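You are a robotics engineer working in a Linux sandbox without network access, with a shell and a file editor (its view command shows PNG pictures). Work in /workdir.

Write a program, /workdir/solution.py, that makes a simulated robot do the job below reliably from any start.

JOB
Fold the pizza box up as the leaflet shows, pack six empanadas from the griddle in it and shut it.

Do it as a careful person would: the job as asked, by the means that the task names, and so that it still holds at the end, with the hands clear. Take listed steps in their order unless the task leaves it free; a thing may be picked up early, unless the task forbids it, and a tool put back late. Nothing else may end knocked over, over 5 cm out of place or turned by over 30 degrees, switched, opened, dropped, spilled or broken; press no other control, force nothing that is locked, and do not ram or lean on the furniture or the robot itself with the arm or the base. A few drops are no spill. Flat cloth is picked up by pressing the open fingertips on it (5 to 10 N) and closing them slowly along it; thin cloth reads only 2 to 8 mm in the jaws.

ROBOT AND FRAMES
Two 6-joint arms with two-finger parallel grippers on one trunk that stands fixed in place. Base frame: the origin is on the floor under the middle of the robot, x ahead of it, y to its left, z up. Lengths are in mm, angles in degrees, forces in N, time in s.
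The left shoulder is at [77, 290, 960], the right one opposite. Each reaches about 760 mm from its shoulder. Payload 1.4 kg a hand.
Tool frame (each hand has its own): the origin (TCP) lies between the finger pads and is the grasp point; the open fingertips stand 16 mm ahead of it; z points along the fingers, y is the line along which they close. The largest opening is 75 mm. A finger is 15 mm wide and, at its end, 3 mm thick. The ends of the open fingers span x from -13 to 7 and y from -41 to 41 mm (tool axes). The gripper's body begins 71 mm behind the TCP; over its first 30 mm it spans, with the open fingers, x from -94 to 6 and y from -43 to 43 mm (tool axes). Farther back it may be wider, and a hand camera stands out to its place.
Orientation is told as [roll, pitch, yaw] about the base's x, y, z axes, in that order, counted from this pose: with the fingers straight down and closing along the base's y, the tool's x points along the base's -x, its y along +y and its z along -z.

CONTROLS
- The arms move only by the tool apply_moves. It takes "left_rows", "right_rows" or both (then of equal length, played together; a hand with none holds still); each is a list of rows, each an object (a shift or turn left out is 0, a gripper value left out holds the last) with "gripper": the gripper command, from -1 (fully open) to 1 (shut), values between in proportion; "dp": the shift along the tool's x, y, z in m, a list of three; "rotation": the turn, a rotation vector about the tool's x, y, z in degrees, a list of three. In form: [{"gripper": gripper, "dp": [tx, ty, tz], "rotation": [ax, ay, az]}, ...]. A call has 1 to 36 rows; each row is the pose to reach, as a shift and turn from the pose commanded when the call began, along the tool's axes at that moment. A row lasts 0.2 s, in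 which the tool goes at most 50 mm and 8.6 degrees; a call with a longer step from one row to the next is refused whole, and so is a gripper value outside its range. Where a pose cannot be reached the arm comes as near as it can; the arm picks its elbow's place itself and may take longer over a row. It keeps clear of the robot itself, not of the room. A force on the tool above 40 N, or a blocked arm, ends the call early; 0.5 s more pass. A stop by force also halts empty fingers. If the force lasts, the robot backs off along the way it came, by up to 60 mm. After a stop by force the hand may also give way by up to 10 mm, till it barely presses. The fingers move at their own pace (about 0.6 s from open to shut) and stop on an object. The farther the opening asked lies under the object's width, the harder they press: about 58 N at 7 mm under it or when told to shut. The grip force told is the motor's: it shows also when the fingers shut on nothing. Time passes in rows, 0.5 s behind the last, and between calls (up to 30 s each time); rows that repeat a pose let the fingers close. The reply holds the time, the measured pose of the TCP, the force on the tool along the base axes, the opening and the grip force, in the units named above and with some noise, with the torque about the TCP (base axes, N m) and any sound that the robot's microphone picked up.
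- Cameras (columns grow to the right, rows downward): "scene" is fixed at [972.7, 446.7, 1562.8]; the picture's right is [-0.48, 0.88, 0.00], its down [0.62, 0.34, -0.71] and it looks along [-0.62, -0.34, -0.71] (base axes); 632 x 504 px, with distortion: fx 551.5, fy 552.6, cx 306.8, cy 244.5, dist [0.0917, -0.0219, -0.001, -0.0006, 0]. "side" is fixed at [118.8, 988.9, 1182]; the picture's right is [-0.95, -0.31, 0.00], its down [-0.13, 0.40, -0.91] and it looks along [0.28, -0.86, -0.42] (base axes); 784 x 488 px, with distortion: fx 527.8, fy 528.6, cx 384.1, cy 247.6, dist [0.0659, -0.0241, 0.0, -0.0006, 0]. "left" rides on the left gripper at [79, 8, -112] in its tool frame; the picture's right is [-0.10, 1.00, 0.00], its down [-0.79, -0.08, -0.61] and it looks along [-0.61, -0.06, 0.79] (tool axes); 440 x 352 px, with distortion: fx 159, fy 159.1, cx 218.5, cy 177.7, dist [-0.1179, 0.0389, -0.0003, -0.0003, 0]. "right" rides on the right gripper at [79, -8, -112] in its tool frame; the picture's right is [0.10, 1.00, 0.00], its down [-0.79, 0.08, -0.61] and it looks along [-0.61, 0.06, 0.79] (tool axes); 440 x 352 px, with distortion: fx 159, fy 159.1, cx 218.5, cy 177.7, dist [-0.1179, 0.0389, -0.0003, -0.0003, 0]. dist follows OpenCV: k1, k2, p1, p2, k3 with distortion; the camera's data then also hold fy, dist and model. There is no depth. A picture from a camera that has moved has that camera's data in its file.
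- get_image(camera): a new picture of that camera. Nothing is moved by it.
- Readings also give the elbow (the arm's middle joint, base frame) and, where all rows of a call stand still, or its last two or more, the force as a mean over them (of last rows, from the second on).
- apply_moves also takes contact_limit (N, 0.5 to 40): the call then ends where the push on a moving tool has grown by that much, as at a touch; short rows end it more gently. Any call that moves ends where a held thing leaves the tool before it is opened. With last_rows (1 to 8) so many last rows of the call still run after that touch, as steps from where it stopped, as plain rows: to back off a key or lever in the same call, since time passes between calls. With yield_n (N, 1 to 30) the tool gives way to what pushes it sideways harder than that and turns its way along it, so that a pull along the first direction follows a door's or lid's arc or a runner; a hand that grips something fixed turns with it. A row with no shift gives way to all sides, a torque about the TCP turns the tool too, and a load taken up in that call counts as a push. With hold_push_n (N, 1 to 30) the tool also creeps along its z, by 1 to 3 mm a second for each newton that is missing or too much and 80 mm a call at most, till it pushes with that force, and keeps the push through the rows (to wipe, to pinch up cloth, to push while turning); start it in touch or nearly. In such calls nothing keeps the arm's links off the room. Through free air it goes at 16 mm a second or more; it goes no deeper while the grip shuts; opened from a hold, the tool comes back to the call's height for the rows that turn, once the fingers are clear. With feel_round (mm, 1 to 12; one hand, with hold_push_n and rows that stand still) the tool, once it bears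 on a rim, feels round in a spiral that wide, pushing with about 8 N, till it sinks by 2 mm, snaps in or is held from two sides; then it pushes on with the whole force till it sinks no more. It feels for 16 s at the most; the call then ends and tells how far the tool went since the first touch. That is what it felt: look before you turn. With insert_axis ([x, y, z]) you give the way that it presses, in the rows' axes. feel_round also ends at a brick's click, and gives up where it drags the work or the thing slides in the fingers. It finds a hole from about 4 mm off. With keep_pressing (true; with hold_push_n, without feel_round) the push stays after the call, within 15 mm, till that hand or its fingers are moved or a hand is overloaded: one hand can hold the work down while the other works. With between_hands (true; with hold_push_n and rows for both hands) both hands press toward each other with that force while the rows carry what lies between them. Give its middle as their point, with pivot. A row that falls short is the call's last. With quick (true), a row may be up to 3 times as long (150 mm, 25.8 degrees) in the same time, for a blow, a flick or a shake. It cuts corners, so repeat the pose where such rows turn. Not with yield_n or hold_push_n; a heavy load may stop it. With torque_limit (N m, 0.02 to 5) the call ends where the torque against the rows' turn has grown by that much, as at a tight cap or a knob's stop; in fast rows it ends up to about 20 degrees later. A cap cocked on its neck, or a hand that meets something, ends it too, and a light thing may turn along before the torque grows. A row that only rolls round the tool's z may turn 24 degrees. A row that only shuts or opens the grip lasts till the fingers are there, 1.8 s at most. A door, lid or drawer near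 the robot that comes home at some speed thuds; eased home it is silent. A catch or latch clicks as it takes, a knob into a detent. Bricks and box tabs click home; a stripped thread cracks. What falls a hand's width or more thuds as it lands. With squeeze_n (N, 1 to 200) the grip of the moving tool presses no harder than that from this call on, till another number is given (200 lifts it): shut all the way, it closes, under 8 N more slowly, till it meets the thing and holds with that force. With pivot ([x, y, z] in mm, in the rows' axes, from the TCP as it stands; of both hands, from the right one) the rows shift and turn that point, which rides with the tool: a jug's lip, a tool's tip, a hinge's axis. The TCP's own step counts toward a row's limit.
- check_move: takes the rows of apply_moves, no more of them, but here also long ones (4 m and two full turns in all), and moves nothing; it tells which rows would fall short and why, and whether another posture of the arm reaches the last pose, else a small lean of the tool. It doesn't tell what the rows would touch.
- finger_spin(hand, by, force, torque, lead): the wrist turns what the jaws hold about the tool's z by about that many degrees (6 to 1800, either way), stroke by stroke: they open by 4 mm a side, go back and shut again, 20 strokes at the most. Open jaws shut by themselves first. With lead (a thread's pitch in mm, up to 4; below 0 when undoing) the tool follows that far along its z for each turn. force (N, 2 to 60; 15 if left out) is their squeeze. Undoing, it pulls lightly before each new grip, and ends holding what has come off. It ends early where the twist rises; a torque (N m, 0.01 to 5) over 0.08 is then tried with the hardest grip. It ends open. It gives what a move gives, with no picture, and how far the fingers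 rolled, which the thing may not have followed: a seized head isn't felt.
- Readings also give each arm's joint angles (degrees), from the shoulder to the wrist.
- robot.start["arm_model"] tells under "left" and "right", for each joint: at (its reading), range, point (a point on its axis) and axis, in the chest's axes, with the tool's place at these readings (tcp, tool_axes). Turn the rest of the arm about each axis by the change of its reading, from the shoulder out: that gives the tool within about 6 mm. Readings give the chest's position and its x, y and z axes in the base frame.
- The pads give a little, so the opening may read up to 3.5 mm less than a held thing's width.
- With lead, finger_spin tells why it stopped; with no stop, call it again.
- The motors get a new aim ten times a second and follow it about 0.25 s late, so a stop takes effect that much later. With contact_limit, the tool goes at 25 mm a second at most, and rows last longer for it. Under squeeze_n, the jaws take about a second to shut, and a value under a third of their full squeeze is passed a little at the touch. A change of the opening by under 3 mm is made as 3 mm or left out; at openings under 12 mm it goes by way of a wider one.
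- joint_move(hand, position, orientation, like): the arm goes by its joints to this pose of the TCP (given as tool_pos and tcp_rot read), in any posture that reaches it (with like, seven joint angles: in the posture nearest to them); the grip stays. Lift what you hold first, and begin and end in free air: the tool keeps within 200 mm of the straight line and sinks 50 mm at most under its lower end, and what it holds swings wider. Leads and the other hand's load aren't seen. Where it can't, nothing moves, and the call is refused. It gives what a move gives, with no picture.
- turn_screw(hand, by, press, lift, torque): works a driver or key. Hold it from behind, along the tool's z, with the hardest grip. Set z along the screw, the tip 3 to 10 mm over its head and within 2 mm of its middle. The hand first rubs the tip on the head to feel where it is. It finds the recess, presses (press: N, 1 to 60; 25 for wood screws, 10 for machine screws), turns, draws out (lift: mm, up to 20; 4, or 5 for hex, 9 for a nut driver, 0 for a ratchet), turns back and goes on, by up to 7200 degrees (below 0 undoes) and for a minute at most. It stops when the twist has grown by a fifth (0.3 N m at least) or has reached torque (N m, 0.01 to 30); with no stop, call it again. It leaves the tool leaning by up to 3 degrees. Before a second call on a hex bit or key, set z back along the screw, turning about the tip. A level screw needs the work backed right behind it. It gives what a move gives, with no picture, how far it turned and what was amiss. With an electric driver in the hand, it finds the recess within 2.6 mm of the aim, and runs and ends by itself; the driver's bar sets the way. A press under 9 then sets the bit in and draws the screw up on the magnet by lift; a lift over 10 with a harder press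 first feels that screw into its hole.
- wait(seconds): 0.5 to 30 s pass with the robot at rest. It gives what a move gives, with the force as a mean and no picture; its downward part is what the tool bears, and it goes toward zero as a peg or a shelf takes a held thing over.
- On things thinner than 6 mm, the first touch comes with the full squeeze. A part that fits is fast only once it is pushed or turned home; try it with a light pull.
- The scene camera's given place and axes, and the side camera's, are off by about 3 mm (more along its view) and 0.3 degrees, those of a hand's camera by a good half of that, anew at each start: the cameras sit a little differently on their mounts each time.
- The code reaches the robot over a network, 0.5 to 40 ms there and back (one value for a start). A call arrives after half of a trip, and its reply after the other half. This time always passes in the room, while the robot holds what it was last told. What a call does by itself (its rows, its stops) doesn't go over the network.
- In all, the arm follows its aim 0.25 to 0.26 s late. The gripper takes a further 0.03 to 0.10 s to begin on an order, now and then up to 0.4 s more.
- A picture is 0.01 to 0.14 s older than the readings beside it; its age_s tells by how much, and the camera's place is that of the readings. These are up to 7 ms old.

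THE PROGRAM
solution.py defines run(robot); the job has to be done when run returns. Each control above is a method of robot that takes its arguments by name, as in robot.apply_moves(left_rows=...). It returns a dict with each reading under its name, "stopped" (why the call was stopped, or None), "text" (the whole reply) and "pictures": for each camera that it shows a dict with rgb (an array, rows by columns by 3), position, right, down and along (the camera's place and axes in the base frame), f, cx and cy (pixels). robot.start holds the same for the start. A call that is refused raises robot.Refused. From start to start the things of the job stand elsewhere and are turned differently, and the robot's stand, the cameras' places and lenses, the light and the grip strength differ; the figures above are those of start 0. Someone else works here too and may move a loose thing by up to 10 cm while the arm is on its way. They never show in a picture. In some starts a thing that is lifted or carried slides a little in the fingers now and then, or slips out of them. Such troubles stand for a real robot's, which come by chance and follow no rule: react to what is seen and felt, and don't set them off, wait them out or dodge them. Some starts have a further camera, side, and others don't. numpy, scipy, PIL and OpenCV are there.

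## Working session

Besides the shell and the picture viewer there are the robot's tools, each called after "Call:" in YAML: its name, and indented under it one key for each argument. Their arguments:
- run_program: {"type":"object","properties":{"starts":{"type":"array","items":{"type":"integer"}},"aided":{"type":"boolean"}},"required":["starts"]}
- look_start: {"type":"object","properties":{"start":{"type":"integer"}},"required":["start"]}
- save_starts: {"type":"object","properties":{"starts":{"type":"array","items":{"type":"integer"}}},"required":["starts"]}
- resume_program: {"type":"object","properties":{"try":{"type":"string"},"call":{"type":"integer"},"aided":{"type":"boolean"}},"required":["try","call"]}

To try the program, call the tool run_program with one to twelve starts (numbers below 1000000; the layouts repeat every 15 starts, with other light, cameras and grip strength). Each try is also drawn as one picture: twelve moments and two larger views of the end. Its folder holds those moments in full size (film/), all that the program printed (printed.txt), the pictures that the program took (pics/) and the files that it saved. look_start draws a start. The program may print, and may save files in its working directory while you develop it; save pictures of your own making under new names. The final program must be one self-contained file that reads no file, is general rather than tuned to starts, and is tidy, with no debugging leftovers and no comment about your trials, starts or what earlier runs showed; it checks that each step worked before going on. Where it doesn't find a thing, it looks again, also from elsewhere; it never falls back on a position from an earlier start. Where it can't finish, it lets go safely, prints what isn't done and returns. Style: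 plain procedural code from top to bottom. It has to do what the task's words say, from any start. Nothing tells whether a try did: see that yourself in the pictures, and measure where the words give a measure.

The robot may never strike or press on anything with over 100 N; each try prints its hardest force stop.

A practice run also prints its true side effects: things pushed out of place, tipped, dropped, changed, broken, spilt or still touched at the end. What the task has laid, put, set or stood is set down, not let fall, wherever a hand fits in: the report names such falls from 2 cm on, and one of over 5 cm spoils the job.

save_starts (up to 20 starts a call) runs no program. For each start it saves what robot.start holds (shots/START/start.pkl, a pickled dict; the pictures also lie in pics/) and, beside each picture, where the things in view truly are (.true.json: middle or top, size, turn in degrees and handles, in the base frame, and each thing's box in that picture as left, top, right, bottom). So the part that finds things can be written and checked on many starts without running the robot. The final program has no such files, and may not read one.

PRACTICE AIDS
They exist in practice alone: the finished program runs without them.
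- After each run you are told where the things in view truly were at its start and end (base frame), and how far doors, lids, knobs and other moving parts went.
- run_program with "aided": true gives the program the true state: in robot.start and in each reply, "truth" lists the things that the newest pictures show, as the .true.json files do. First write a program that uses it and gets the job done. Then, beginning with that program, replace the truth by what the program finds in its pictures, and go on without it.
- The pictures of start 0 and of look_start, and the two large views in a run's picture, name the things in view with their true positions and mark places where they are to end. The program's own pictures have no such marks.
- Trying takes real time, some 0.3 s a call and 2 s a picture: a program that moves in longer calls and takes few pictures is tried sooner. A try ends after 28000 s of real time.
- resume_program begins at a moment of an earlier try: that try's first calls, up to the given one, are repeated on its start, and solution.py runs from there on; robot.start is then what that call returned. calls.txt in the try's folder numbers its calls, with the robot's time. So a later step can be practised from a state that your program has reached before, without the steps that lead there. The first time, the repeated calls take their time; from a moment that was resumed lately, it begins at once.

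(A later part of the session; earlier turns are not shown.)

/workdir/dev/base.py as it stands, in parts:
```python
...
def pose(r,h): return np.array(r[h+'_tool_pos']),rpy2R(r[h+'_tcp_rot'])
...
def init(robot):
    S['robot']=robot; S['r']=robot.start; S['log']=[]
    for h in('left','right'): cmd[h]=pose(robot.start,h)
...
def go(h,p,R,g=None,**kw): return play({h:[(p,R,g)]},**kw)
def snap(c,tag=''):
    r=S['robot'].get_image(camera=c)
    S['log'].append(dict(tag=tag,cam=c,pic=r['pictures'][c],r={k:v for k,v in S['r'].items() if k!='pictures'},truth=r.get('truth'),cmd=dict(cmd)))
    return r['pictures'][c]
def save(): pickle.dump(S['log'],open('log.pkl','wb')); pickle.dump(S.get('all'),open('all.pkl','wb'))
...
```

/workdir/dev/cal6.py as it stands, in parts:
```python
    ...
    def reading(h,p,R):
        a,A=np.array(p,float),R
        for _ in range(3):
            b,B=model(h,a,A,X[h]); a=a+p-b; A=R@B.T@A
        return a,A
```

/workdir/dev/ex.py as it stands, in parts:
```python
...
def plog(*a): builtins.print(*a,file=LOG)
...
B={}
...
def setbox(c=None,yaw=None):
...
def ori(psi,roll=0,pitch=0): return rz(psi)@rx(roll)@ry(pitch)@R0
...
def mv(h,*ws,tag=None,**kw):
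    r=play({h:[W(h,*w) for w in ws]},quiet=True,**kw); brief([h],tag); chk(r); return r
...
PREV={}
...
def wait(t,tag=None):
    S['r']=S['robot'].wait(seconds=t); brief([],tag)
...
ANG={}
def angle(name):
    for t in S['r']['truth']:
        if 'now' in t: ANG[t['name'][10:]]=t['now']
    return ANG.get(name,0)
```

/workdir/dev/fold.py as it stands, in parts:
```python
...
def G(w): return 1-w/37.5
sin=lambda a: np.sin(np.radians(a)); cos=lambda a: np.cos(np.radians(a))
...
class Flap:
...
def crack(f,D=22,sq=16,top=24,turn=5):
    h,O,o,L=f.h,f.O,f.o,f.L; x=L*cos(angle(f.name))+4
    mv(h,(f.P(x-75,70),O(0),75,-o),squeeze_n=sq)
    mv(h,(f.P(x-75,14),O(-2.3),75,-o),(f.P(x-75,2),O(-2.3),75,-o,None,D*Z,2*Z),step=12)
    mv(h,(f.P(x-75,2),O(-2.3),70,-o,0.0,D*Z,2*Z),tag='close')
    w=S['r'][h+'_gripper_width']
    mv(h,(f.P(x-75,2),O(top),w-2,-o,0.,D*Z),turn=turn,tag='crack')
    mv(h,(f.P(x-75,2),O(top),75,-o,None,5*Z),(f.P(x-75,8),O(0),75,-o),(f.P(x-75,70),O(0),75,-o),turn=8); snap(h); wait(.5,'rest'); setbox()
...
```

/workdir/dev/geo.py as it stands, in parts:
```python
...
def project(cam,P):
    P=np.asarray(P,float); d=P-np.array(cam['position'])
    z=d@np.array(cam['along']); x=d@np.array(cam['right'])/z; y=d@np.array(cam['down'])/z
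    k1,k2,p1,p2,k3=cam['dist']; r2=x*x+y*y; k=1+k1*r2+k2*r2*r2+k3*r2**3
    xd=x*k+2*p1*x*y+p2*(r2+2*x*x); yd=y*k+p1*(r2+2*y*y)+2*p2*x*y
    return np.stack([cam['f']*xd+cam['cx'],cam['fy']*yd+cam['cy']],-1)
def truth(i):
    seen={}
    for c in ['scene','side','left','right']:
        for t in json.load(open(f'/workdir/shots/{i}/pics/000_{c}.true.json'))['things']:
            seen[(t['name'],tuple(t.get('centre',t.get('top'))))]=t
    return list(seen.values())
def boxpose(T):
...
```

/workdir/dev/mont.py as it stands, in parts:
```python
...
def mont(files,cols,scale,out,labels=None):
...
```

```bash
cd /workdir/dev; cat mont.py; cat > top.py <<'E'
from geo import *
from mont import mont
ims=[]
for i in range(15):
    T=truth(i); c,yaw=boxpose(T)
    d=pickle.load(open(f'/workdir/shots/{i}/start.pkl','rb'))
    s=3.0
    Y,X=np.meshgrid(np.arange(700,-500,-s),np.arange(900,-60,-s))
    P=np.stack([X,Y,0*X+741],-1); cam=d['pictures']['scene']
    px=project(cam,P).astype(np.float32)
    im=cv2.remap(cam['rgb'][...,::-1],px[...,0],px[...,1],cv2.INTER_LINEAR)
    f=lambda x,y:(int((700-y)/s),int((900-x)/s))
    for y in(300,-300): cv2.circle(im,f(60,y),int(510/s),(255,255,0),1); cv2.circle(im,f(60,y),3,(0,0,255),-1)
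    cv2.line(im,f(200,400),f(200,-400),(0,255,0),1)
    ims.append(im)
    g=[t for t in T if t['name']=='griddle'][0]; R=np.array([[np.cos(yaw),-np.sin(yaw)],[np.sin(yaw),np.cos(yaw)]])
    print(i,c[:2],round(np.degrees(yaw)),'griddle',g['centre'][:2],g['yaw'],((np.array(g['centre'][:2])-c[:2])@R).round(),'side' in d['pictures'],sorted({t['name'] for t in T if 'pizza' not in t['name']}))
mont(ims,4,1.0,'/workdir/dev/out/a.png',list(range(15)))
E
python3 top.py
```

```text
import sys,cv2,numpy as np
def mont(files,cols,scale,out,labels=None):
    ims=[]
    for i,f in enumerate(files):
        im=cv2.imread(f) if isinstance(f,str) else f
        im=cv2.resize(im,None,fx=scale,fy=scale,interpolation=cv2.INTER_AREA if scale<1 else cv2.INTER_CUBIC)
        lab=labels[i] if labels else (f.split('/')[-1] if isinstance(f,str) else '')
        cv2.putText(im,str(lab),(3,14),0,0.5,(0,0,0),3);cv2.putText(im,str(lab),(3,14),0,0.5,(0,255,255),1)
        ims.append(im)
    h=max(i.shape[0] for i in ims);w=max(i.shape[1] for i in ims)
    rows=(len(ims)+cols-1)//cols
    o=np.zeros((rows*h,cols*w,3),np.uint8)
    for i,im in enumerate(ims):
        r,c=divmod(i,cols);o[r*h:r*h+im.shape[0],c*w:c*w+im.shape[1]]=im
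    cv2.imwrite(out,o)
if __name__=='__main__':
    mont(sys.argv[4:],int(sys.argv[2]),float(sys.argv[3]),sys.argv[1])Traceback (most recent call last):
  File "/workdir/dev/top.py", line 16, in <module>
    g=[t for t in T if t['name']=='griddle'][0]; R=np.array([[np.cos(yaw),-np.sin(yaw)],[np.sin(yaw),np.cos(yaw)]])
      ~~~~~~~~~~~~~~~~~~~~~~~~~~~~~~~~~~~~~~^^^
IndexError: list index out of range
```

View /workdir/dev/out/a.png

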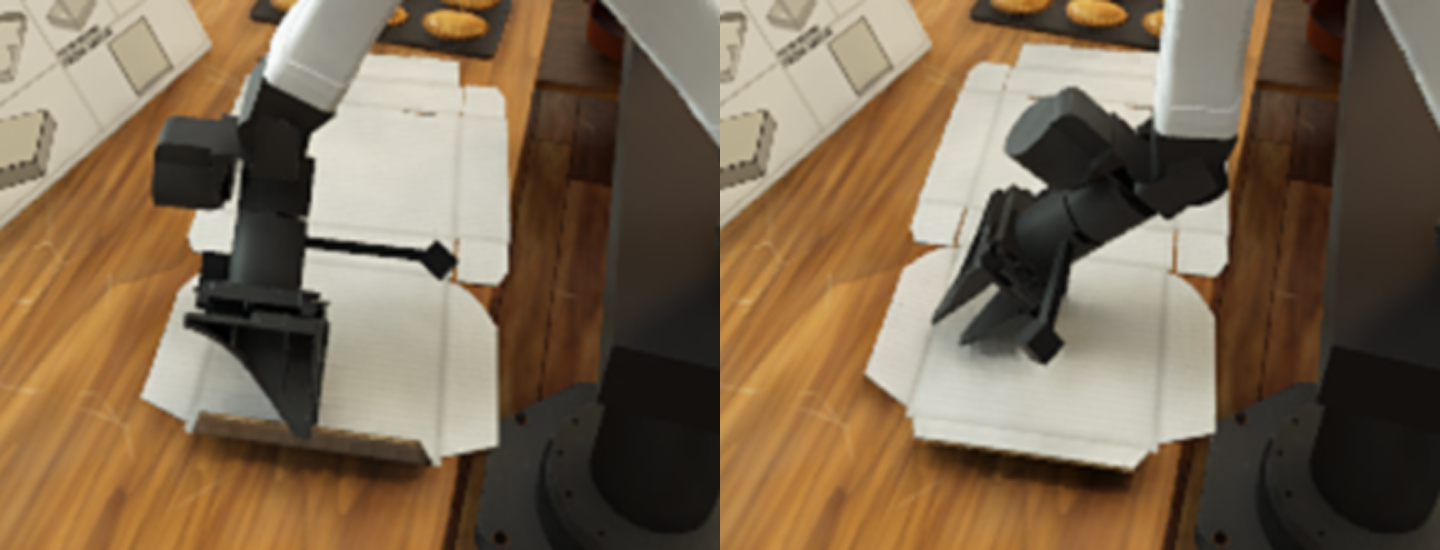

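```bash
cd /workdir/dev; sed -i "s/g=\[t for t in T if t\['name'\]=='griddle'\]\[0\];/g=([t for t in T if t['name']=='griddle']+[dict(centre=[0,0,0],yaw=0)])[0];/; s/,sorted({t\['name'\] for t in T if 'pizza' not in t\['name'\]}))/)/" top.py; python3 top.py
```

```text
0 [303. 180.] -2 griddle [0, 0] 0 [-297. -190.] True
1 [460.  87.] 1 griddle [0, 0] 0 [-462.  -76.] True
2 [396.  88.] 26 griddle [348.0, -255.0] -85.0 [-196. -286.] True
3 [389. 212.] -5 griddle [468.0, -162.0] -96.0 [ 114. -365.] True
4 [331. 161.] 59 griddle [0, 0] 0 [-310.  199.] True
5 [398. 165.] -5 griddle [430.0, -197.0] 66.0 [  61. -358.] True
6 [408. 156.] 8 griddle [461.0, -168.0] -91.0 [   5. -328.] True
7 [421. 233.] -3 griddle [455.0, -211.0] 25.0 [  60. -441.] True
8 [334. 128.] 19 griddle [0, 0] 0 [-357.  -14.] True
9 [411. 106.] -20 griddle [0, 0] 0 [-349. -242.] True
10 [428. 163.] -3 griddle [0, 0] 0 [-420. -183.] True
11 [351. 110.] 27 griddle [398.0, -234.0] 73.0 [-116. -327.] True
12 [374. 173.] -11 griddle [382.0, -151.0] -89.0 [  69. -317.] True
13 [534. 131.] 20 griddle [504.0, -248.0] -88.0 [-160. -345.] True
14 [398. 209.] 14 griddle [537.0, -183.0] -107.0 [  39. -414.] True
```

View /workdir/dev/out/a.png

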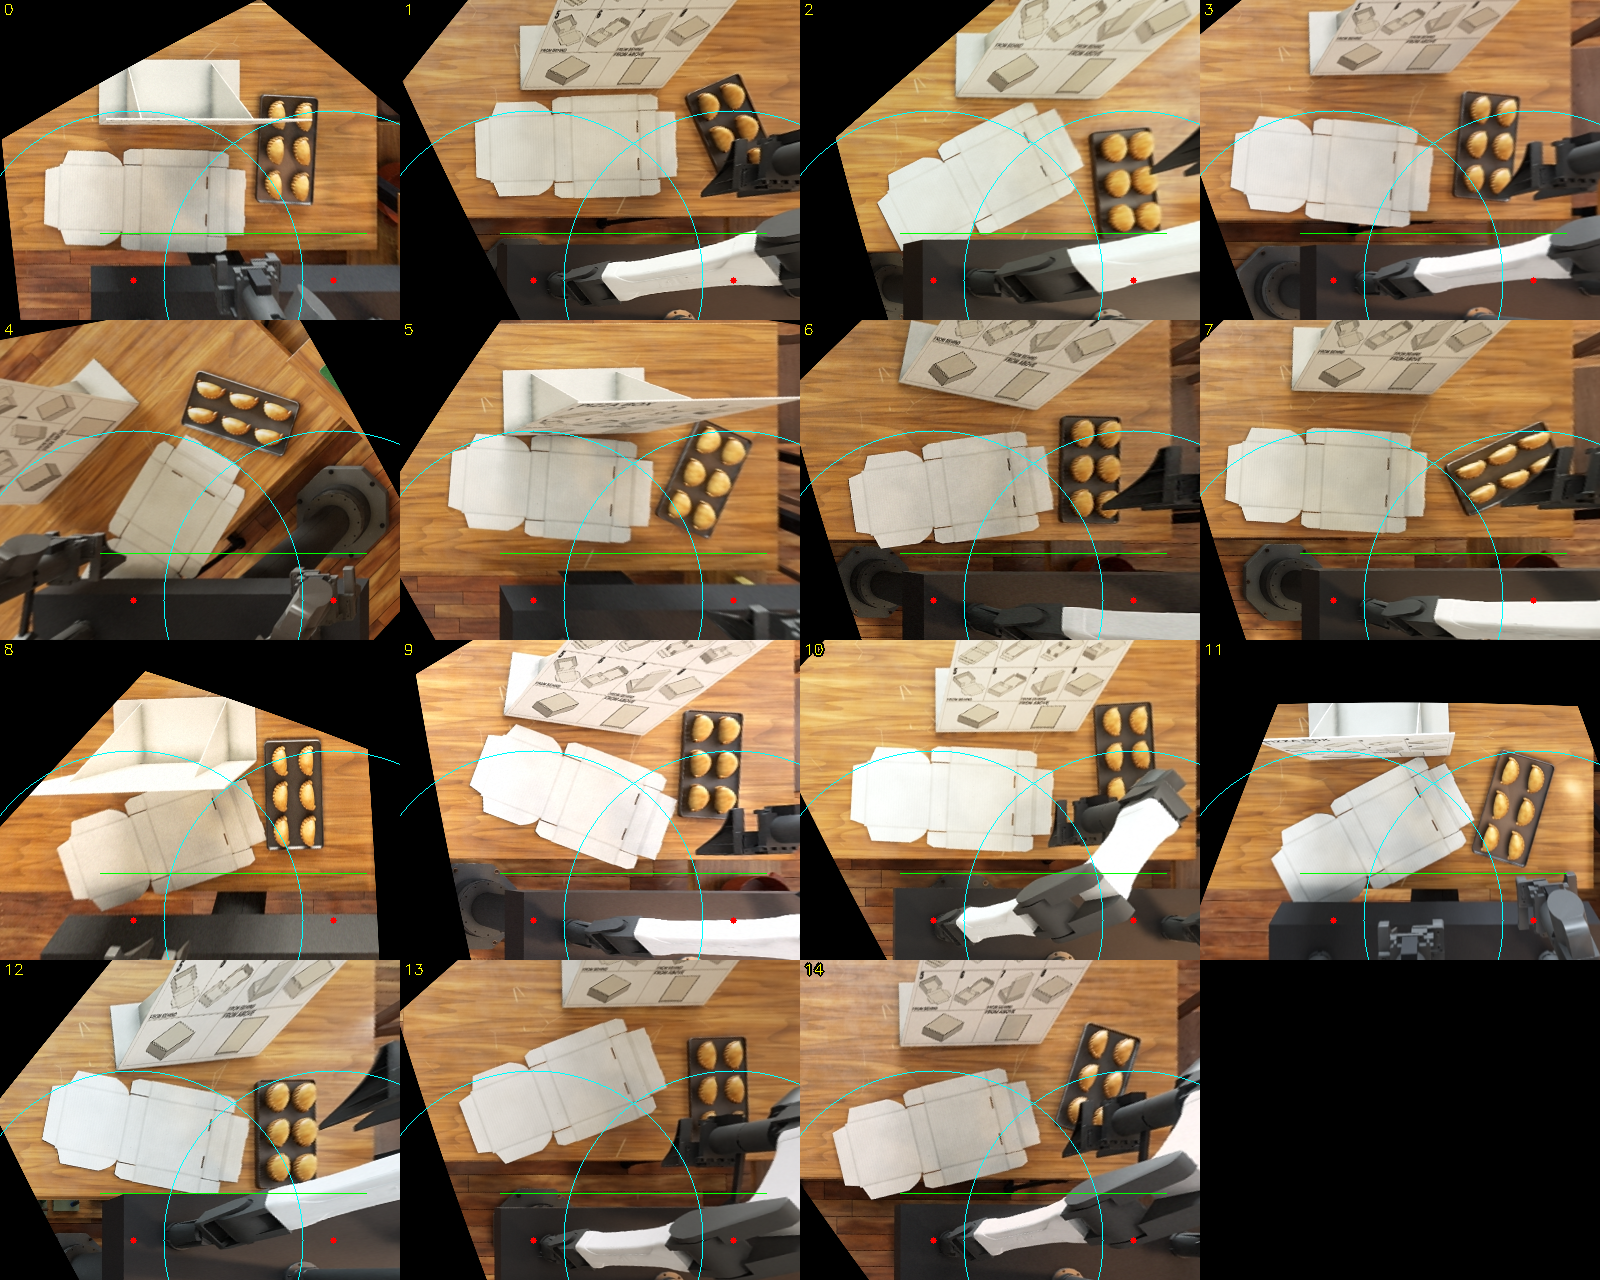

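```bash
cd /workdir/dev; cat >> fold.py <<'E'
def lean(h,tip,psi=None,least=0,room=22):
    "hand pointing away from its shoulder, leaning no more than needed"
    p=B['c']+B['R']@np.array(tip,float); d=p-[60,-300*SG[h],0]
    az=np.degrees(np.arctan2(d[1],d[0])-np.arctan2(B['R'][1,0],B['R'][0,0]))
    for t in range(least,55,3):
        R=rz(az)@ry(-t)@rz(0 if psi is None else psi-az)@R0
        a,A=reading(h,p-B['R']@R@[0,0,16],B['R']@R); q=ik(h,a,A)
        if q[2]>25+room: break
    return R,t
HOLD={}
def hold(h,uv,F=22,least=0):
    R,t=lean(h,[*uv,3],least=least); z=3+6*sin(t); plog('hold',h,uv,t); HOLD[h]=(uv,R,z)
    mv(h,([*uv,90],R,75)); mv(h,([*uv,z+12],R,75),([*uv,z],R,75,0,None,F*Z),step=15,tag='held')
def letgo(h,up=90):
    uv,R,z=HOLD.pop(h); mv(h,([*uv,z],R,75),([*uv,up],R,75),step=20)
def arcfold(f,top=172,k=0.005):
    h,O,o,L=f.h,f.O,f.o,f.L; t0=angle(f.name); s0=min(18,L*sin(t0)-4); plog('--- arc',f.name,t0,s0)
    X=lambda t: L*cos(t)+1.5*sin(t); Ez=lambda t: 1.5+L*sin(t)-1.5*cos(t); r=L-18
    M=lambda t: k*min(t-t0,0.424*t+7)*1000
    T=lambda t: f.P(r*cos(t)+1.5*sin(t),1.5+r*sin(t)-1.5*cos(t)); N=lambda t: -f.d*sin(t)-Z*cos(t)
    mv(h,(f.P(X(t0)+9,70),O(0),75,o)); mv(h,(f.P(X(t0)+9,Ez(t0)-s0),O(0),75,o),step=20,tag='in')
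    way=[(f.P(X(t0),Ez(t0)-s0),O(0),75,o,None,-3*f.d)]
    for t in np.arange(t0,90,8):
        s=np.interp(t,[50,90],[s0,18]); way.append((f.P(X(t),Ez(t)-s),O(0),75,o,None,-4*f.d-Z*np.interp(t,[50,80],[2,0])))
    mv(h,*way[:5],step=6,tag='a'); 
    if way[5:]: mv(h,*way[5:],step=8,tag='b')
    way=[(T(t),O(0),75,o,None,N(t)*M(t)/r) for t in np.linspace(95,top,9)]
    mv(h,*way[:4],tag='c'); mv(h,*way[4:7],tag='d'); mv(h,*way[7:],way[-1],tag='e'); snap(h)
    mv(h,*[(T(t),O(0),75,o) for t in(150,120,90)],(f.P(20,r+5),O(0),75,o),(f.P(20,90),O(0),75,o),step=15); snap(h); wait(.5,'rest'); setbox()
def foldup(f,top=172,k=0.005):
    plog('=====',f.name)
    for i in range(4):
        if angle(f.name)>13: break
        crack(f)
    arcfold(f,top,k)
E
cat > ../solution.py <<'E'
import sys; sys.path.insert(0,'/workdir/dev')
from fold import *
def run(robot):
    init(robot); setbox(); h='left'
    try:
        hold('right',(0,-130))
        foldup(Flap(h,(101.5,45),-90,'right side',51.8))
        foldup(Flap(h,(-101.5,45),90,'left side',51.8,flip=-1))
    except Far: pass
    save()
E
```

```text
(no output)
```

Call:
run_program:
  starts: [6]
  aided: true

```text
start 6: the program ran to its end; ended at 2 s after 1 calls; force stops 0; side effects: none; picture: runs/026_start6/film.png
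truly, at the start (base frame, mm): pizza box middle [408.0, 156.0, 741.0], turned 8.0 degrees; empanada middle [358.0, -203.0, 757.0], turned -6.0 degrees; pizza box inside top [408.0, 158.0, 743.0], turned 8.0 degrees; empanada middle [460.0, -205.0, 757.0], turned 5.0 degrees; empanada middle [359.0, -125.0, 757.0], turned 3.0 degrees; empanada middle [563.0, -207.0, 757.0], turned -3.0 degrees; empanada middle [462.0, -127.0, 757.0], turned -4.0 degrees; empanada middle [565.0, -129.0, 757.0], turned 4.0 degrees; pizza box left side middle [283.0, 138.0, 741.0], turned to 0.0 degrees (shut 90.0, open 0.0); pizza box left front ear middle [301.0, 12.0, 741.0], turned to -0.0 degrees (shut 90.0, open 0.0); pizza box front wall middle [427.0, 30.0, 741.0], turned to -0.0 degrees (shut 90.0, open 0.0); pizza box wall top middle [431.0, 2.0, 741.0], turned to -0.0 degrees (shut 90.0, open 0.0); pizza box inner wall middle [435.0, -27.0, 741.0], turned to 0.0 degrees (shut 90.0, open 0.0); pizza box left back ear middle [265.0, 263.0, 741.0], turned to 0.0 degrees (shut 90.0, open 0.0); pizza box back wall middle [390.0, 282.0, 741.0], turned to -0.0 degrees (shut 90.0, open 0.0); griddle middle [461.0, -168.0, 745.0], turned -91.0 degrees
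truly, at the end (base frame, mm): pizza box middle [408.0, 156.0, 741.0], turned 8.0 degrees; empanada middle [358.0, -203.0, 757.0], turned -6.0 degrees; pizza box inside top [408.0, 158.0, 743.0], turned 8.0 degrees; empanada middle [460.0, -205.0, 757.0], turned 5.0 degrees; empanada middle [359.0, -125.0, 757.0], turned 3.0 degrees; empanada middle [563.0, -207.0, 757.0], turned -3.0 degrees; empanada middle [462.0, -127.0, 757.0], turned -4.0 degrees; empanada middle [565.0, -129.0, 757.0], turned 4.0 degrees; pizza box inner wall middle [435.0, -27.0, 741.0], turned to 0.0 degrees (shut 90.0, open 0.0); pizza box wall top middle [431.0, 2.0, 741.0], turned to -0.0 degrees (shut 90.0, open 0.0); pizza box front wall middle [427.0, 30.0, 741.0], turned to -0.0 degrees (shut 90.0, open 0.0); pizza box left front ear middle [301.0, 12.0, 741.0], turned to -0.0 degrees (shut 90.0, open 0.0); griddle middle [461.0, -168.0, 745.0], turned -91.0 degrees; pizza box left side middle [283.0, 138.0, 741.0], turned to 0.0 degrees (shut 90.0, open 0.0); pizza box right front ear middle [552.0, 48.0, 741.0], turned to -0.0 degrees (shut 90.0, open 0.0); pizza box left back ear middle [265.0, 263.0, 741.0], turned to 0.0 degrees (shut 90.0, open 0.0)
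truly, parts that move: pizza box left side turns from 90 (shut) to 0 (open) degrees: 0 at the start, 0 to 0 on the way, 0 at the end; pizza box left front ear turns from 90 (shut) to 0 (open) degrees: -0 at the start, -0 to -0 on the way, -0 at the end; pizza box front wall turns from 90 (shut) to 0 (open) degrees: -0 at the start, -0 to -0 on the way, -0 at the end; pizza box wall top turns from 90 (shut) to 0 (open) degrees: -0 at the start, -0 to -0 on the way, -0 at the end; pizza box inner wall turns from 90 (shut) to 0 (open) degrees: 0 at the start, 0 to 0 on the way, 0 at the end; pizza box left back ear turns from 90 (shut) to 0 (open) degrees: 0 at the start, 0 to 0 on the way, 0 at the end; pizza box back wall turns from 90 (shut) to 0 (open) degrees: -0 at the start, -0 to -0 on the way, -0 at the end; pizza box right front ear turns from 90 (shut) to 0 (open) degrees: -0 at the start, -0 to -0 on the way, -0 at the end
```

```bash
cd /workdir; cat > lg <<'E'
#!/bin/bash
d=$(ls -d /workdir/runs/*/ | tail -1); echo $d; cut -c1-${2:-190} $d/log.txt | tail -${1:-60}
E
chmod +x lg; ./lg
```

```text
/workdir/runs/026_start6/
hold right (0, -130) 6
None: r [ -22 -227  130][ -50 -157  130] F[0 0 0] w75/0.0 box=408,156,741/8/0 right hand out of reach, approached as far as the arm can: row 9 (row 9: the arm would mee
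```

```bash
cd /workdir; cat runs/026_start6/calls.txt | cut -c1-400; python3 -c "
import pickle
a=pickle.load(open('runs/026_start6/all.pkl','rb')); print(a[-1][1]['text'])"; grep -n "right\|hold" runs/023_start6/log.txt | head -8 | cut -c1-220; ls runs/023_start6
```

```text
1 2.5 s apply_moves
clock: 2.5
left_tool_pos: [316.8, 98.1, 952.7]
left_tcp_rot: [0.1, 0.6, -0.2]
left_wrist_force: [0.9, -0.8, 0.1]
left_torque: [0.0, 0.02, -0.03]
left_gripper_width: 75.0
left_grasp_force: 0.1
left_joint angles: [33.8, 20.6, 0.0, 86.5, 73.5, 89.8, 33.6]
left_elbow: [154.0, 237.1, 1207.1]
right_tool_pos: [400.0, -37.0, 883.6]
right_tcp_rot: [1.4, -5.3, 31.9]
right_wrist_force: [-5.8, -3.8, -1.4]
right_torque: [0.04, 0.02, 0.0]
right_gripper_width: 75.0
right_grasp_force: 0.0
right_joint angles: [36.8, 43.0, 0.0, 66.8, 64.8, 89.0, 4.9]
right_elbow: [220.0, -180.0, 1152.9]
right hand out of reach, approached as far as the arm can: row 9 (row 9: the arm would meet the other arm; short by 22.0 mm and 3.0 degrees)
right joints allow a turn about the tool's z of: [110.0, 0.0]
chest position: [-0.1, 0.1, 960.1]
chest axes: [[1.0, 0.0, 0.0], [0.0, 1.0, 0.0], [0.0, 0.0, 1.0]]
5:--- crack right side 24 17 -10
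12:--- crack right side 24 17 -10
all.pkl
calls.txt
film
film.png
log.pkl
log.txt
pics
printed.txt
solution.py
```

```bash
cd /workdir; cat > solution.py <<'E'
import sys; sys.path.insert(0,'/workdir/dev')
from fold import *
def run(robot):
    init(robot); setbox(); h='left'
    try:
        mv(h,([60,80,130],ori(-90),75))
        hold('right',(0,-130))
        foldup(Flap(h,(101.5,55),-90,'right side',51.8))
        foldup(Flap(h,(-101.5,55),90,'left side',51.8,flip=-1))
    except Far: pass
    save()
E
```

```text
(no output)
```

Call:
run_program:
  starts: [6]
  aided: true

```text
start 6: the program ran to its end; ended at 70 s after 44 calls; force stops 1, the hardest at 40 N; side effects: wj box is still touched; wj box front is still touched; wj box inner is still touched; picture: runs/027_start6/film.png
truly, at the start (base frame, mm): pizza box middle [408.0, 156.0, 741.0], turned 8.0 degrees; empanada middle [358.0, -203.0, 757.0], turned -6.0 degrees; pizza box inside top [408.0, 158.0, 743.0], turned 8.0 degrees; empanada middle [460.0, -205.0, 757.0], turned 5.0 degrees; empanada middle [359.0, -125.0, 757.0], turned 3.0 degrees; empanada middle [563.0, -207.0, 757.0], turned -3.0 degrees; empanada middle [462.0, -127.0, 757.0], turned -4.0 degrees; empanada middle [565.0, -129.0, 757.0], turned 4.0 degrees; pizza box left side middle [283.0, 138.0, 741.0], turned to 0.0 degrees (shut 90.0, open 0.0); pizza box left front ear middle [301.0, 12.0, 741.0], turned to -0.0 degrees (shut 90.0, open 0.0); pizza box front wall middle [427.0, 30.0, 741.0], turned to -0.0 degrees (shut 90.0, open 0.0); pizza box wall top middle [431.0, 2.0, 741.0], turned to -0.0 degrees (shut 90.0, open 0.0); pizza box inner wall middle [435.0, -27.0, 741.0], turned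 to 0.0 degrees (shut 90.0, open 0.0); pizza box left back ear middle [265.0, 263.0, 741.0], turned to 0.0 degrees (shut 90.0, open 0.0); pizza box back wall middle [390.0, 282.0, 741.0], turned to -0.0 degrees (shut 90.0, open 0.0); griddle middle [461.0, -168.0, 745.0], turned -91.0 degrees
truly, at the end (base frame, mm): pizza box middle [406.0, 156.0, 741.0], turned 9.0 degrees; empanada middle [358.0, -203.0, 757.0], turned -6.0 degrees; pizza box inside top [406.0, 158.0, 743.0], turned 9.0 degrees; empanada middle [460.0, -205.0, 757.0], turned 5.0 degrees; empanada middle [359.0, -125.0, 757.0], turned 3.0 degrees; empanada middle [563.0, -207.0, 757.0], turned -3.0 degrees; empanada middle [462.0, -127.0, 757.0], turned -4.0 degrees; empanada middle [565.0, -129.0, 757.0], turned 4.0 degrees; pizza box front wall middle [426.0, 30.0, 742.0], turned to 0.0 degrees (shut 90.0, open 0.0); pizza box wall top middle [430.0, 2.0, 741.0], turned to -0.1 degrees (shut 90.0, open 0.0); pizza box inner wall middle [434.0, -27.0, 741.0], turned to 0.1 degrees (shut 90.0, open 0.0); pizza box left side middle [281.0, 137.0, 742.0], turned to 0.0 degrees (shut 90.0, open 0.0); pizza box left back ear middle [262.0, 262.0, 742.0], turned to 0.0 degrees (shut 90.0, open 0.0); pizza box right front ear middle [532.0, 46.0, 766.0], turned to -0.8 degrees (shut 90.0, open 0.0); pizza box left front ear middle [300.0, 11.0, 742.0], turned to 1.3 degrees (shut 90.0, open 0.0); pizza box back wall middle [387.0, 282.0, 742.0], turned to 0.1 degrees (shut 90.0, open 0.0)
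truly, parts that move: pizza box left side turns from 90 (shut) to 0 (open) degrees: 0 at the start, 0 to 0 on the way, 0 at the end; pizza box left front ear turns from 90 (shut) to 0 (open) degrees: -0 at the start, -0 to 2.7 on the way, 1.3 at the end; pizza box front wall turns from 90 (shut) to 0 (open) degrees: -0 at the start, -0 to 2.9 on the way, 0 at the end; pizza box wall top turns from 90 (shut) to 0 (open) degrees: -0 at the start, -0.1 to -0 on the way, -0.1 at the end; pizza box inner wall turns from 90 (shut) to 0 (open) degrees: 0 at the start, 0 to 0.1 on the way, 0.1 at the end; pizza box left back ear turns from 90 (shut) to 0 (open) degrees: 0 at the start, 0 to 0 on the way, 0 at the end; pizza box back wall turns from 90 (shut) to 0 (open) degrees: -0 at the start, -2.5 to 0.1 on the way, 0.1 at the end; pizza box right back ear turns from 90 (shut) to 0 (open) degrees: 0 at the start, -9.4 to 0 on the way, -0.9 at the end
```

```bash
cd /workdir; ./lg 60 250
```

```text
/workdir/runs/027_start6/
hold right (0, -130) 6
held: r [  16 -166    2][ -25 -103    2] F[ 22  15 -21] w75/0.0 box=408,156,742/8/0
===== right side
close: l [80 51  0][151  51  -3] F[ 10  -3 -23] w71/14.8 box=409,156,741/8/0
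crack: l [77 52  0][122  56  16] F[  1  -3 -24] w48/0.0 RS=4
rest: box=409,156,742/8/0
close: l [81 51  0][150  51  -3] F[ 16  -6 -23] w70/11.3 box=409,156,741/8/0 RS=5
crack: l [79 51  0][126  55  18] F[ -1  -2 -23] w50/0.1 RS=6
rest: box=409,156,742/8/0
close: l [81 52  0][151  52  -3] F[ 12  -4 -23] w70/12.0 box=409,156,741/8/0
crack: l [85 52  0][139  54  23] F[ -5   2 -20] w58/7.2 box=408,156,741/8/0 RS=32
rest: box=408,156,742/8/0 RS=12
close: l [80 51  0][150  51  -3] F[  0   1 -23] w69/15.6 box=408,156,741/8/0
crack: l [89 52  0][138  54  22] F[  2  -3 -19] w54/7.4 RS=35
rest: box=408,156,742/8/0 RS=14
--- arc right side 14.2 8.706922588521971
in: l [87 55 10][162  55  11] F[ 1  0 -2] w75/0.1 
a: l [68 56 23][143  55  22] F[-13   3   2] w75/0.1 box=408,156,747/8/3 FW=3 RS=29 LFE=3 RFE=1 BW=-2
b: l [40 57 37][115  57  38] F[-11   1   0] w75/0.2 box=406,156,741/9/0 FW=0 RS=70 RFE=-1 BW=0 LFE=1
c: l [-7 57 32][68 58 27] F[-6  0 -6] w75/0.3 RS=136 RBE=-2 RFE=-2
d: l [-8 57 27][66 57 24] F[-12   3 -14] w75/0.4 RS=140 RBE=-6 RFE=-6
e: l [ 0 56 16][75 56 17] F[ -7   2 -15] w75/0.2 RBE=-9 RFE=-9
rest: box=406,156,742/9/0 RS=78 RBE=-1 RFE=-1
===== left side
None: l [-168   55    3][-93  55   2] F[0 0 0] w75/0.0 box=406,156,741/9/0 stopped in row 9 (left hand): the force on the tool passed its limit at 40 N (the readings
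```

```bash
cd /workdir
cd dev; mkdir -p marks; cat >> ex.py <<'E'
class Counted:
    def __init__(s,r,n=0): s.r=r; s.n=n; s.start=r.start; s.Refused=r.Refused
    def __getattr__(s,k):
        def f(**a): s.n+=1; return getattr(s.r,k)(**a)
        return f
HOLD={}
def begin(robot,name=None):
    init(Counted(robot))
    if name is None: setbox(); return
    d=pickle.load(open('/workdir/dev/marks/%s.pkl'%name,'rb')); S['robot'].n=d['n']
    for a,b in zip((cmd,B,HOLD,ANG,PREV),d['s']): a.update(b)
def mark(name):
    import os
    plog('MARK',name,os.getcwd()[-11:],S['robot'].n); pickle.dump(dict(n=S['robot'].n,s=(cmd,B,HOLD,ANG,PREV)),open('/workdir/dev/marks/%s.pkl'%name,'wb'))
E
sed -i '/^HOLD={}$/d' fold.py; cat >> fold.py <<'E'
def crack2(f,a=8,D=16,F2=4,sq=11,top=33,turn=7):
    h,O,o,L=f.h,f.O,f.o,f.L; t0=angle(f.name); w=a+L*cos(t0)+6; r0=-np.degrees(3/w)
    plog('--- crack2',f.name,a,D,F2,sq,top,turn)
    mv(h,(f.P(-a,70),O(0),w,-o),squeeze_n=sq)
    mv(h,(f.P(-a,14),O(r0),w,-o),(f.P(-a,2),O(r0),w,-o,None,D*Z,F2*Z),step=12)
    mv(h,(f.P(-a,2),O(r0),w-6,-o,1,D*Z,F2*Z),tag='close')
    w=S['r'][h+'_gripper_width']
    mv(h,(f.P(-a,2),O(top),w-1,-o,1,D*Z),turn=turn,tag='crack')
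    mv(h,(f.P(-a,2),O(top),75,-o,None,5*Z),(f.P(-a-12,8),O(top/2),75,-o),(f.P(-a-12,70),O(0),75,-o),turn=8); snap(h); wait(.5,'rest'); setbox()
FL=dict(RS=Flap('left',(101.5,55),-90,'right side',51.8),LS=Flap('left',(-101.5,55),90,'left side',51.8,flip=-1),
 RW=Flap('left',(97.1,255),-90,'right lid wing',44),LW=Flap('left',(-97.1,255),90,'left lid wing',44,flip=-1),LF=Flap('left',(0,346),0,'lid flap',44.3),
 IW=Flap('right',(0,-159.3),180,'inner wall',50.2,flip=-1))
E
cat > ../solution.py <<'E'
import sys; sys.path.insert(0,'/workdir/dev')
from fold import *
def run(robot):
    begin(robot); h='left'
    for k in 'RS RW LF LS LW IW'.split():
        f=FL[k]
        try:
            if k=='IW': mv('left',([0,200,150],ori(0),75))
            crack2(f)
        except Far:
            p,R=pose(S['r'],f.h); go(f.h,p+[0,0,60],R,-1,quiet=True)
    save()
E
```

```text
(no output)
```

Call:
run_program:
  starts: [6]
  aided: true

```text
start 6: the program ran to its end; ended at 72 s after 40 calls; force stops 0; side effects: none; picture: runs/028_start6/film.png
truly, at the start (base frame, mm): pizza box middle [408.0, 156.0, 741.0], turned 8.0 degrees; empanada middle [358.0, -203.0, 757.0], turned -6.0 degrees; pizza box inside top [408.0, 158.0, 743.0], turned 8.0 degrees; empanada middle [460.0, -205.0, 757.0], turned 5.0 degrees; empanada middle [359.0, -125.0, 757.0], turned 3.0 degrees; empanada middle [563.0, -207.0, 757.0], turned -3.0 degrees; empanada middle [462.0, -127.0, 757.0], turned -4.0 degrees; empanada middle [565.0, -129.0, 757.0], turned 4.0 degrees; pizza box left side middle [283.0, 138.0, 741.0], turned to 0.0 degrees (shut 90.0, open 0.0); pizza box left front ear middle [301.0, 12.0, 741.0], turned to -0.0 degrees (shut 90.0, open 0.0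); pizza box front wall middle [427.0, 30.0, 741.0], turned to -0.0 degrees (shut 90.0, open 0.0); pizza box wall top middle [431.0, 2.0, 741.0], turned to -0.0 degrees (shut 90.0, open 0.0); pizza box inner wall middle [435.0, -27.0, 741.0], turned to 0.0 degrees (shut 90.0, open 0.0); pizza box left back ear middle [265.0, 263.0, 741.0], turned to 0.0 degrees (shut 90.0, open 0.0); pizza box back wall middle [390.0, 282.0, 741.0], turned to -0.0 degrees (shut 90.0, open 0.0); griddle middle [461.0, -168.0, 745.0], turned -91.0 degrees
truly, at the end (base frame, mm): pizza box middle [413.0, 157.0, 742.0], turned 7.0 degrees; empanada middle [358.0, -203.0, 757.0], turned -6.0 degrees; pizza box inside top [412.0, 159.0, 743.0], turned 7.0 degrees; empanada middle [460.0, -205.0, 757.0], turned 5.0 degrees; empanada middle [359.0, -125.0, 757.0], turned 3.0 degrees; empanada middle [563.0, -207.0, 757.0], turned -3.0 degrees; empanada middle [462.0, -127.0, 757.0], turned -4.0 degrees; empanada middle [565.0, -129.0, 757.0], turned 4.0 degrees; pizza box inner wall middle [436.0, -26.0, 742.0], turned to -0.0 degrees (shut 90.0, open 0.0); pizza box wall top middle [432.0, 2.0, 742.0], turned to 0.2 degrees (shut 90.0, open 0.0); pizza box front wall middle [429.0, 31.0, 742.0], turned to -0.0 degrees (shut 90.0, open 0.0); pizza box right front ear middle [555.0, 47.0, 742.0], turned to 0.0 degrees (shut 90.0, open 0.0); pizza box left front ear middle [303.0, 14.0, 745.0], turned to 0.0 degrees (shut 90.0, open 0.0); griddle middle [461.0, -168.0, 745.0], turned -91.0 degrees; pizza box lid middle [381.0, 404.0, 741.0], turned to 0.0 degrees (shut 90.0, open 0.0); pizza box back wall middle [396.0, 283.0, 741.0], turned to 0.0 degrees (shut 90.0, open 0.0)
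truly, parts that move: pizza box left side turns from 90 (shut) to 0 (open) degrees: 0 at the start, 0 to 8.1 on the way, 8.1 at the end; pizza box left front ear turns from 90 (shut) to 0 (open) degrees: -0 at the start, -0 to -0 on the way, 0 at the end; pizza box front wall turns from 90 (shut) to 0 (open) degrees: -0 at the start, -0 to -0 on the way, -0 at the end; pizza box wall top turns from 90 (shut) to 0 (open) degrees: -0 at the start, -0 to 0.2 on the way, 0.2 at the end; pizza box inner wall turns from 90 (shut) to 0 (open) degrees: 0 at the start, 0 to 0 on the way, -0 at the end; pizza box left back ear turns from 90 (shut) to 0 (open) degrees: 0 at the start, 0 to 0 on the way, 0 at the end; pizza box back wall turns from 90 (shut) to 0 (open) degrees: -0 at the start, -0 to -0 on the way, 0 at the end; pizza box right side turns from 90 (shut) to 0 (open) degrees: 0 at the start, 0 to 1.3 on the way, 1.3 at the end
```

```bash
cd /workdir; ./lg 60 250
```

```text
/workdir/runs/028_start6/
--- crack2 right side 8 16 4 11 33 7
close: l [93 52  0][152  52  -3] F[  9  -3 -19] w59/8.3 box=410,156,741/8/0
crack: l [92 53  0][124  53  19] F[  3  -1 -16] w37/0.1 box=411,156,741/8/0 RS=1
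rest: box=410,157,741/8/0
--- crack2 right lid wing 8 16 4 11 33 7
close: l [ 89 250   0][138 250  -3] F[  6   1 -20] w50/12.5 box=410,157,742/8/0
crack: l [ 90 249  -1] F[  2   0 -15] w0/6.3 box=412,157,742/8/0 RW=2
rest: box=410,158,742/8/0
--- crack2 lid flap 8 16 4 11 33 7
close: l [  2 340   1][  2 391  -2] F[ -5  -3 -19] w51/13.7 box=410,160,742/8/0
crack: l [  3 340   1][  3 366  16] F[  1   0 -14] w30/0.0 box=410,159,742/8/0 lid flap=15
rest: box=411,157,742/8/0
--- crack2 left side 8 16 4 11 33 7
close: l [-155   56    0][-103   56    1] F[  3  -1 -21] w53/10.7 box=410,156,741/8/0
crack: l [-118   53   12][-103   53    3] F[  5  -2 -14] w18/0.0 LS=8
rest: box=412,157,741/8/0
--- crack2 left lid wing 8 16 4 11 33 7
close: l [-143  247   -1][-105  247    0] F[  4   0 -25] w38/4.8 box=412,157,742/8/0
crack: l [-119  248   14][-101  248    2] F[  6   1 -15] w22/0.0 
rest: box=413,158,741/7/0
--- crack2 inner wall 8 16 4 11 33 7
close: r [  -2 -210    0][  -2 -157    2] F[ -2   0 -20] w53/14.7 box=413,157,742/7/0
MARGIN right [   0. -151.    2.] [ 43.9  88.1  13.8  98.5 114.6  39.5]
```

```bash
cd /workdir/dev; cat >> fold.py <<'E'
def lift1(f,mode,P=8,lead=5,top=40,steps=(8,16,24,32,40)):
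    h,L=f.h,f.L; plog('--- lift1',f.name,mode,P,lead); psi=np.degrees(np.arctan2(f.d[1],f.d[0]))-90
    O=(lambda a: ori(psi,a)@rz(90)@np.eye(3)) if mode=='x' else f.O
    if mode=='x' and (O(0)[:,0]@f.d)>0: O=lambda a: ori(psi,a)@rz(-90)
    half=6 if mode=='x' else 3
    def T(t,dx=0,dz=0):
        a=t+lead; c=f.P(L*cos(t)+dx,L*sin(t)+dz); return c+half*(f.d*cos(a)-Z*sin(a))
    mv(h,(T(0,7,70),O(lead),0),squeeze_n=200); snap(h)
    mv(h,(T(0,7,12),O(lead),0),(T(0,7),O(lead),0,0,None,4*Z),step=12,tag='down')
    mv(h,(T(0),O(lead),0,0,None,4*Z-P*f.d),step=6,tag='push')
    t0=0
    for t1 in steps:
        mv(h,*[(T(t),O(t+lead),0,0,None,-P*(f.d*cos(t)-Z*sin(t))+min(2.5,t/6)*(-f.d*sin(t)-Z*cos(t))) for t in np.linspace(t0,t1,int((t1-t0)/4)+1)[1:]],tag='t%d'%t1); t0=t1
    mv(h,(T(t0,12),O(t0+lead),0),(T(t0,15,50),O(10),0)); snap(h); wait(.5,'rest'); setbox()
E
cat > ../solution.py <<'E'
import sys; sys.path.insert(0,'/workdir/dev')
from fold import *
def run(robot):
    begin(robot); h='left'
    mv(h,([60,80,130],ori(0),75))
    hold('right',(0,-130)); mark('held')
    for k,m in (('RS','x'),('LF','y'),('LS','y')):
        f=FL[k]
        try: lift1(f,m,lead=5 if m=='x' else -5)
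        except Far:
            p,R=pose(S['r'],f.h); go(f.h,p+[0,0,60],R,quiet=True)
    save()
E
```

```text
(no output)
```

Call:
run_program:
  starts: [6]
  aided: true

```text
start 6: the program ran to its end; ended at 37 s after 25 calls; force stops 0; side effects: wj box front is still touched; wj box inner is still touched; picture: runs/029_start6/film.png
truly, at the start (base frame, mm): pizza box middle [408.0, 156.0, 741.0], turned 8.0 degrees; empanada middle [358.0, -203.0, 757.0], turned -6.0 degrees; pizza box inside top [408.0, 158.0, 743.0], turned 8.0 degrees; empanada middle [460.0, -205.0, 757.0], turned 5.0 degrees; empanada middle [359.0, -125.0, 757.0], turned 3.0 degrees; empanada middle [563.0, -207.0, 757.0], turned -3.0 degrees; empanada middle [462.0, -127.0, 757.0], turned -4.0 degrees; empanada middle [565.0, -129.0, 757.0], turned 4.0 degrees; pizza box left side middle [283.0, 138.0, 741.0], turned to 0.0 degrees (shut 90.0, open 0.0); pizza box left front ear middle [301.0, 12.0, 741.0], turned to -0.0 degrees (shut 90.0, open 0.0); pizza box front wall middle [427.0, 30.0, 741.0], turned to -0.0 degrees (shut 90.0, open 0.0); pizza box wall top middle [431.0, 2.0, 741.0], turned to -0.0 degrees (shut 90.0, open 0.0); pizza box inner wall middle [435.0, -27.0, 741.0], turned to 0.0 degrees (shut 90.0, open 0.0); pizza box left back ear middle [265.0, 263.0, 741.0], turned to 0.0 degrees (shut 90.0, open 0.0); pizza box back wall middle [390.0, 282.0, 741.0], turned to -0.0 degrees (shut 90.0, open 0.0); griddle middle [461.0, -168.0, 745.0], turned -91.0 degrees
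truly, at the end (base frame, mm): pizza box middle [416.0, 156.0, 742.0], turned 6.0 degrees; empanada middle [358.0, -203.0, 757.0], turned -6.0 degrees; pizza box inside top [416.0, 158.0, 743.0], turned 6.0 degrees; empanada middle [460.0, -205.0, 757.0], turned 5.0 degrees; empanada middle [359.0, -125.0, 757.0], turned 3.0 degrees; empanada middle [563.0, -207.0, 757.0], turned -3.0 degrees; empanada middle [462.0, -127.0, 757.0], turned -4.0 degrees; empanada middle [565.0, -129.0, 757.0], turned 4.0 degrees; pizza box front wall middle [429.0, 30.0, 741.0], turned to 0.0 degrees (shut 90.0, open 0.0); pizza box wall top middle [433.0, 1.0, 741.0], turned to -0.0 degrees (shut 90.0, open 0.0); pizza box inner wall middle [436.0, -27.0, 741.0], turned to 0.0 degrees (shut 90.0, open 0.0); pizza box left side middle [289.0, 142.0, 742.0], turned to 0.3 degrees (shut 90.0, open 0.0); pizza box left front ear middle [303.0, 16.0, 742.0], turned to 0.9 degrees (shut 90.0, open 0.0); pizza box left back ear middle [276.0, 268.0, 742.0], turned to -0.1 degrees (shut 90.0, open 0.0); pizza box right front ear middle [556.0, 43.0, 742.0], turned to 0.9 degrees (shut 90.0, open 0.0); pizza box back wall middle [402.0, 283.0, 742.0], turned to -0.2 degrees (shut 90.0, open 0.0)
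truly, parts that move: pizza box left side turns from 90 (shut) to 0 (open) degrees: 0 at the start, 0 to 6.4 on the way, 0.3 at the end; pizza box left front ear turns from 90 (shut) to 0 (open) degrees: -0 at the start, -0 to 3.9 on the way, 0.9 at the end; pizza box front wall turns from 90 (shut) to 0 (open) degrees: -0 at the start, -0 to 4.5 on the way, 0 at the end; pizza box wall top turns from 90 (shut) to 0 (open) degrees: -0 at the start, -0 to -0 on the way, -0 at the end; pizza box inner wall turns from 90 (shut) to 0 (open) degrees: 0 at the start, 0 to 0.1 on the way, 0 at the end; pizza box left back ear turns from 90 (shut) to 0 (open) degrees: 0 at the start, -0.1 to 0 on the way, -0.1 at the end; pizza box back wall turns from 90 (shut) to 0 (open) degrees: -0 at the start, -2.4 to -0 on the way, -0.2 at the end; pizza box right back ear turns from 90 (shut) to 0 (open) degrees: 0 at the start, 0 to 0 on the way, 0 at the end
```

```bash
cd /workdir; ./lg 60 200
```

```text
/workdir/runs/029_start6/
hold right (0, -130) 6
held: r [  16 -166    3][ -25 -103    3] F[ 16  11 -22] w75/0.1 box=408,156,742/8/0
MARK held /029_start6 3
--- lift1 right side x 8 5
MARGIN left [166.  55.  71.] [ 6.7 78.1 13.8 85.9 92.2 15.3]
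--- lift1 lid flap y 8 -5
down: l [  3 402  -1] F[-8 -4 -3] w0/45.0 
push: l [  4 385  -1] F[ 0 -7 -4] w0/44.3 
t8: l [  4 385   5] F[-1 -8  0] w0/43.9 LID=1
t16: l [  4 385  11] F[ -4 -10   1] w0/44.0 lid flap=1 LID=2
t24: l [  4 385  15] F[ -4 -10   1] w0/44.4 box=408,156,741/8/0
t32: l [  4 385  20] F[  0 -10   0] w0/44.2 lid flap=2 LID=3
t40: l [  5 385  26] F[ -1 -11  -1] w0/44.1 box=409,156,741/8/0 LID=4
rest: box=409,156,742/8/0 lid flap=1 LID=0
--- lift1 left side y 8 -5
down: l [-165   55   -3] F[-1  0  0] w0/44.4 
push: l [-155   50   -3] F[11  0  0] w0/44.3 
t8: l [-147   54    6] F[11 -5  2] w0/44.4 box=414,156,743/7/1 FW=1 LS=4 LFE=1 RFE=1 BW=-2
t16: l [-144   55   14] F[15 -7 -1] w0/44.7 box=415,156,748/6/3 FW=3 LS=6 LFE=3 RFE=3
t24: l [-144   55   18] F[ 31 -12  -2] w0/44.1 box=416,156,749/6/5 FW=4 LFE=4 RFE=4
t32: l [-144   55   18] F[0 0 0] w0/44.6  left hand out of reach, approached as far as the arm can: row 1 (row 1: the arm would meet
```

```bash
cd /workdir/dev; cat >> fold.py <<'E'
def crack3(f,D=16,F2=6,top=36,n=5,aend=8):
    h,O,o,L=f.h,f.O,f.o,f.L; t0=angle(f.name); plog('--- crack3',f.name,D,F2,top,n)
    x0=L*cos(t0); r0=-2.3
    mv(h,(f.P(x0+4-75,70),O(0),75,-o),squeeze_n=200)
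    mv(h,(f.P(x0+4-75,14),O(r0),75,-o),(f.P(x0+4-75,2),O(r0),75,-o,None,D*Z,F2*Z),step=12)
    a0=min(67-x0,aend+12)
    mv(h,(f.P(-a0,2),O(r0),a0+x0,-o,G(a0+x0-1.5),D*Z,F2*Z),tag='close')
    way=[]
    for s in np.linspace(0,1,n+1)[1:]:
        t=top*s; a=a0+(aend-a0)*s; dx,dz=a+L*cos(t),L*sin(t); w=np.hypot(dx,dz)
        way.append((f.P(-a,2),O(r0+np.degrees(np.arctan2(dz,dx))),w,-o,G(w-1.5),(D+2)*Z))
    mv(h,*way,turn=8.5,tag='crack'); R=way[-1][1]
    mv(h,(f.P(-a,2),R,75,-o,None,5*Z),(f.P(-a-12,8),O(15),75,-o),(f.P(-a-12,70),O(0),75,-o),turn=8); snap(h); wait(.5,'rest'); setbox()
E
cat > ../solution.py <<'E'
import sys; sys.path.insert(0,'/workdir/dev')
from fold import *
def run(robot):
    begin(robot); h='left'
    for k in 'RS RW LF LS LW'.split():
        f=FL[k]
        try: crack3(f)
        except Far:
            p,R=pose(S['r'],f.h); go(f.h,p+[0,0,60],R,-1,quiet=True)
    save()
E
```

```text
(no output)
```

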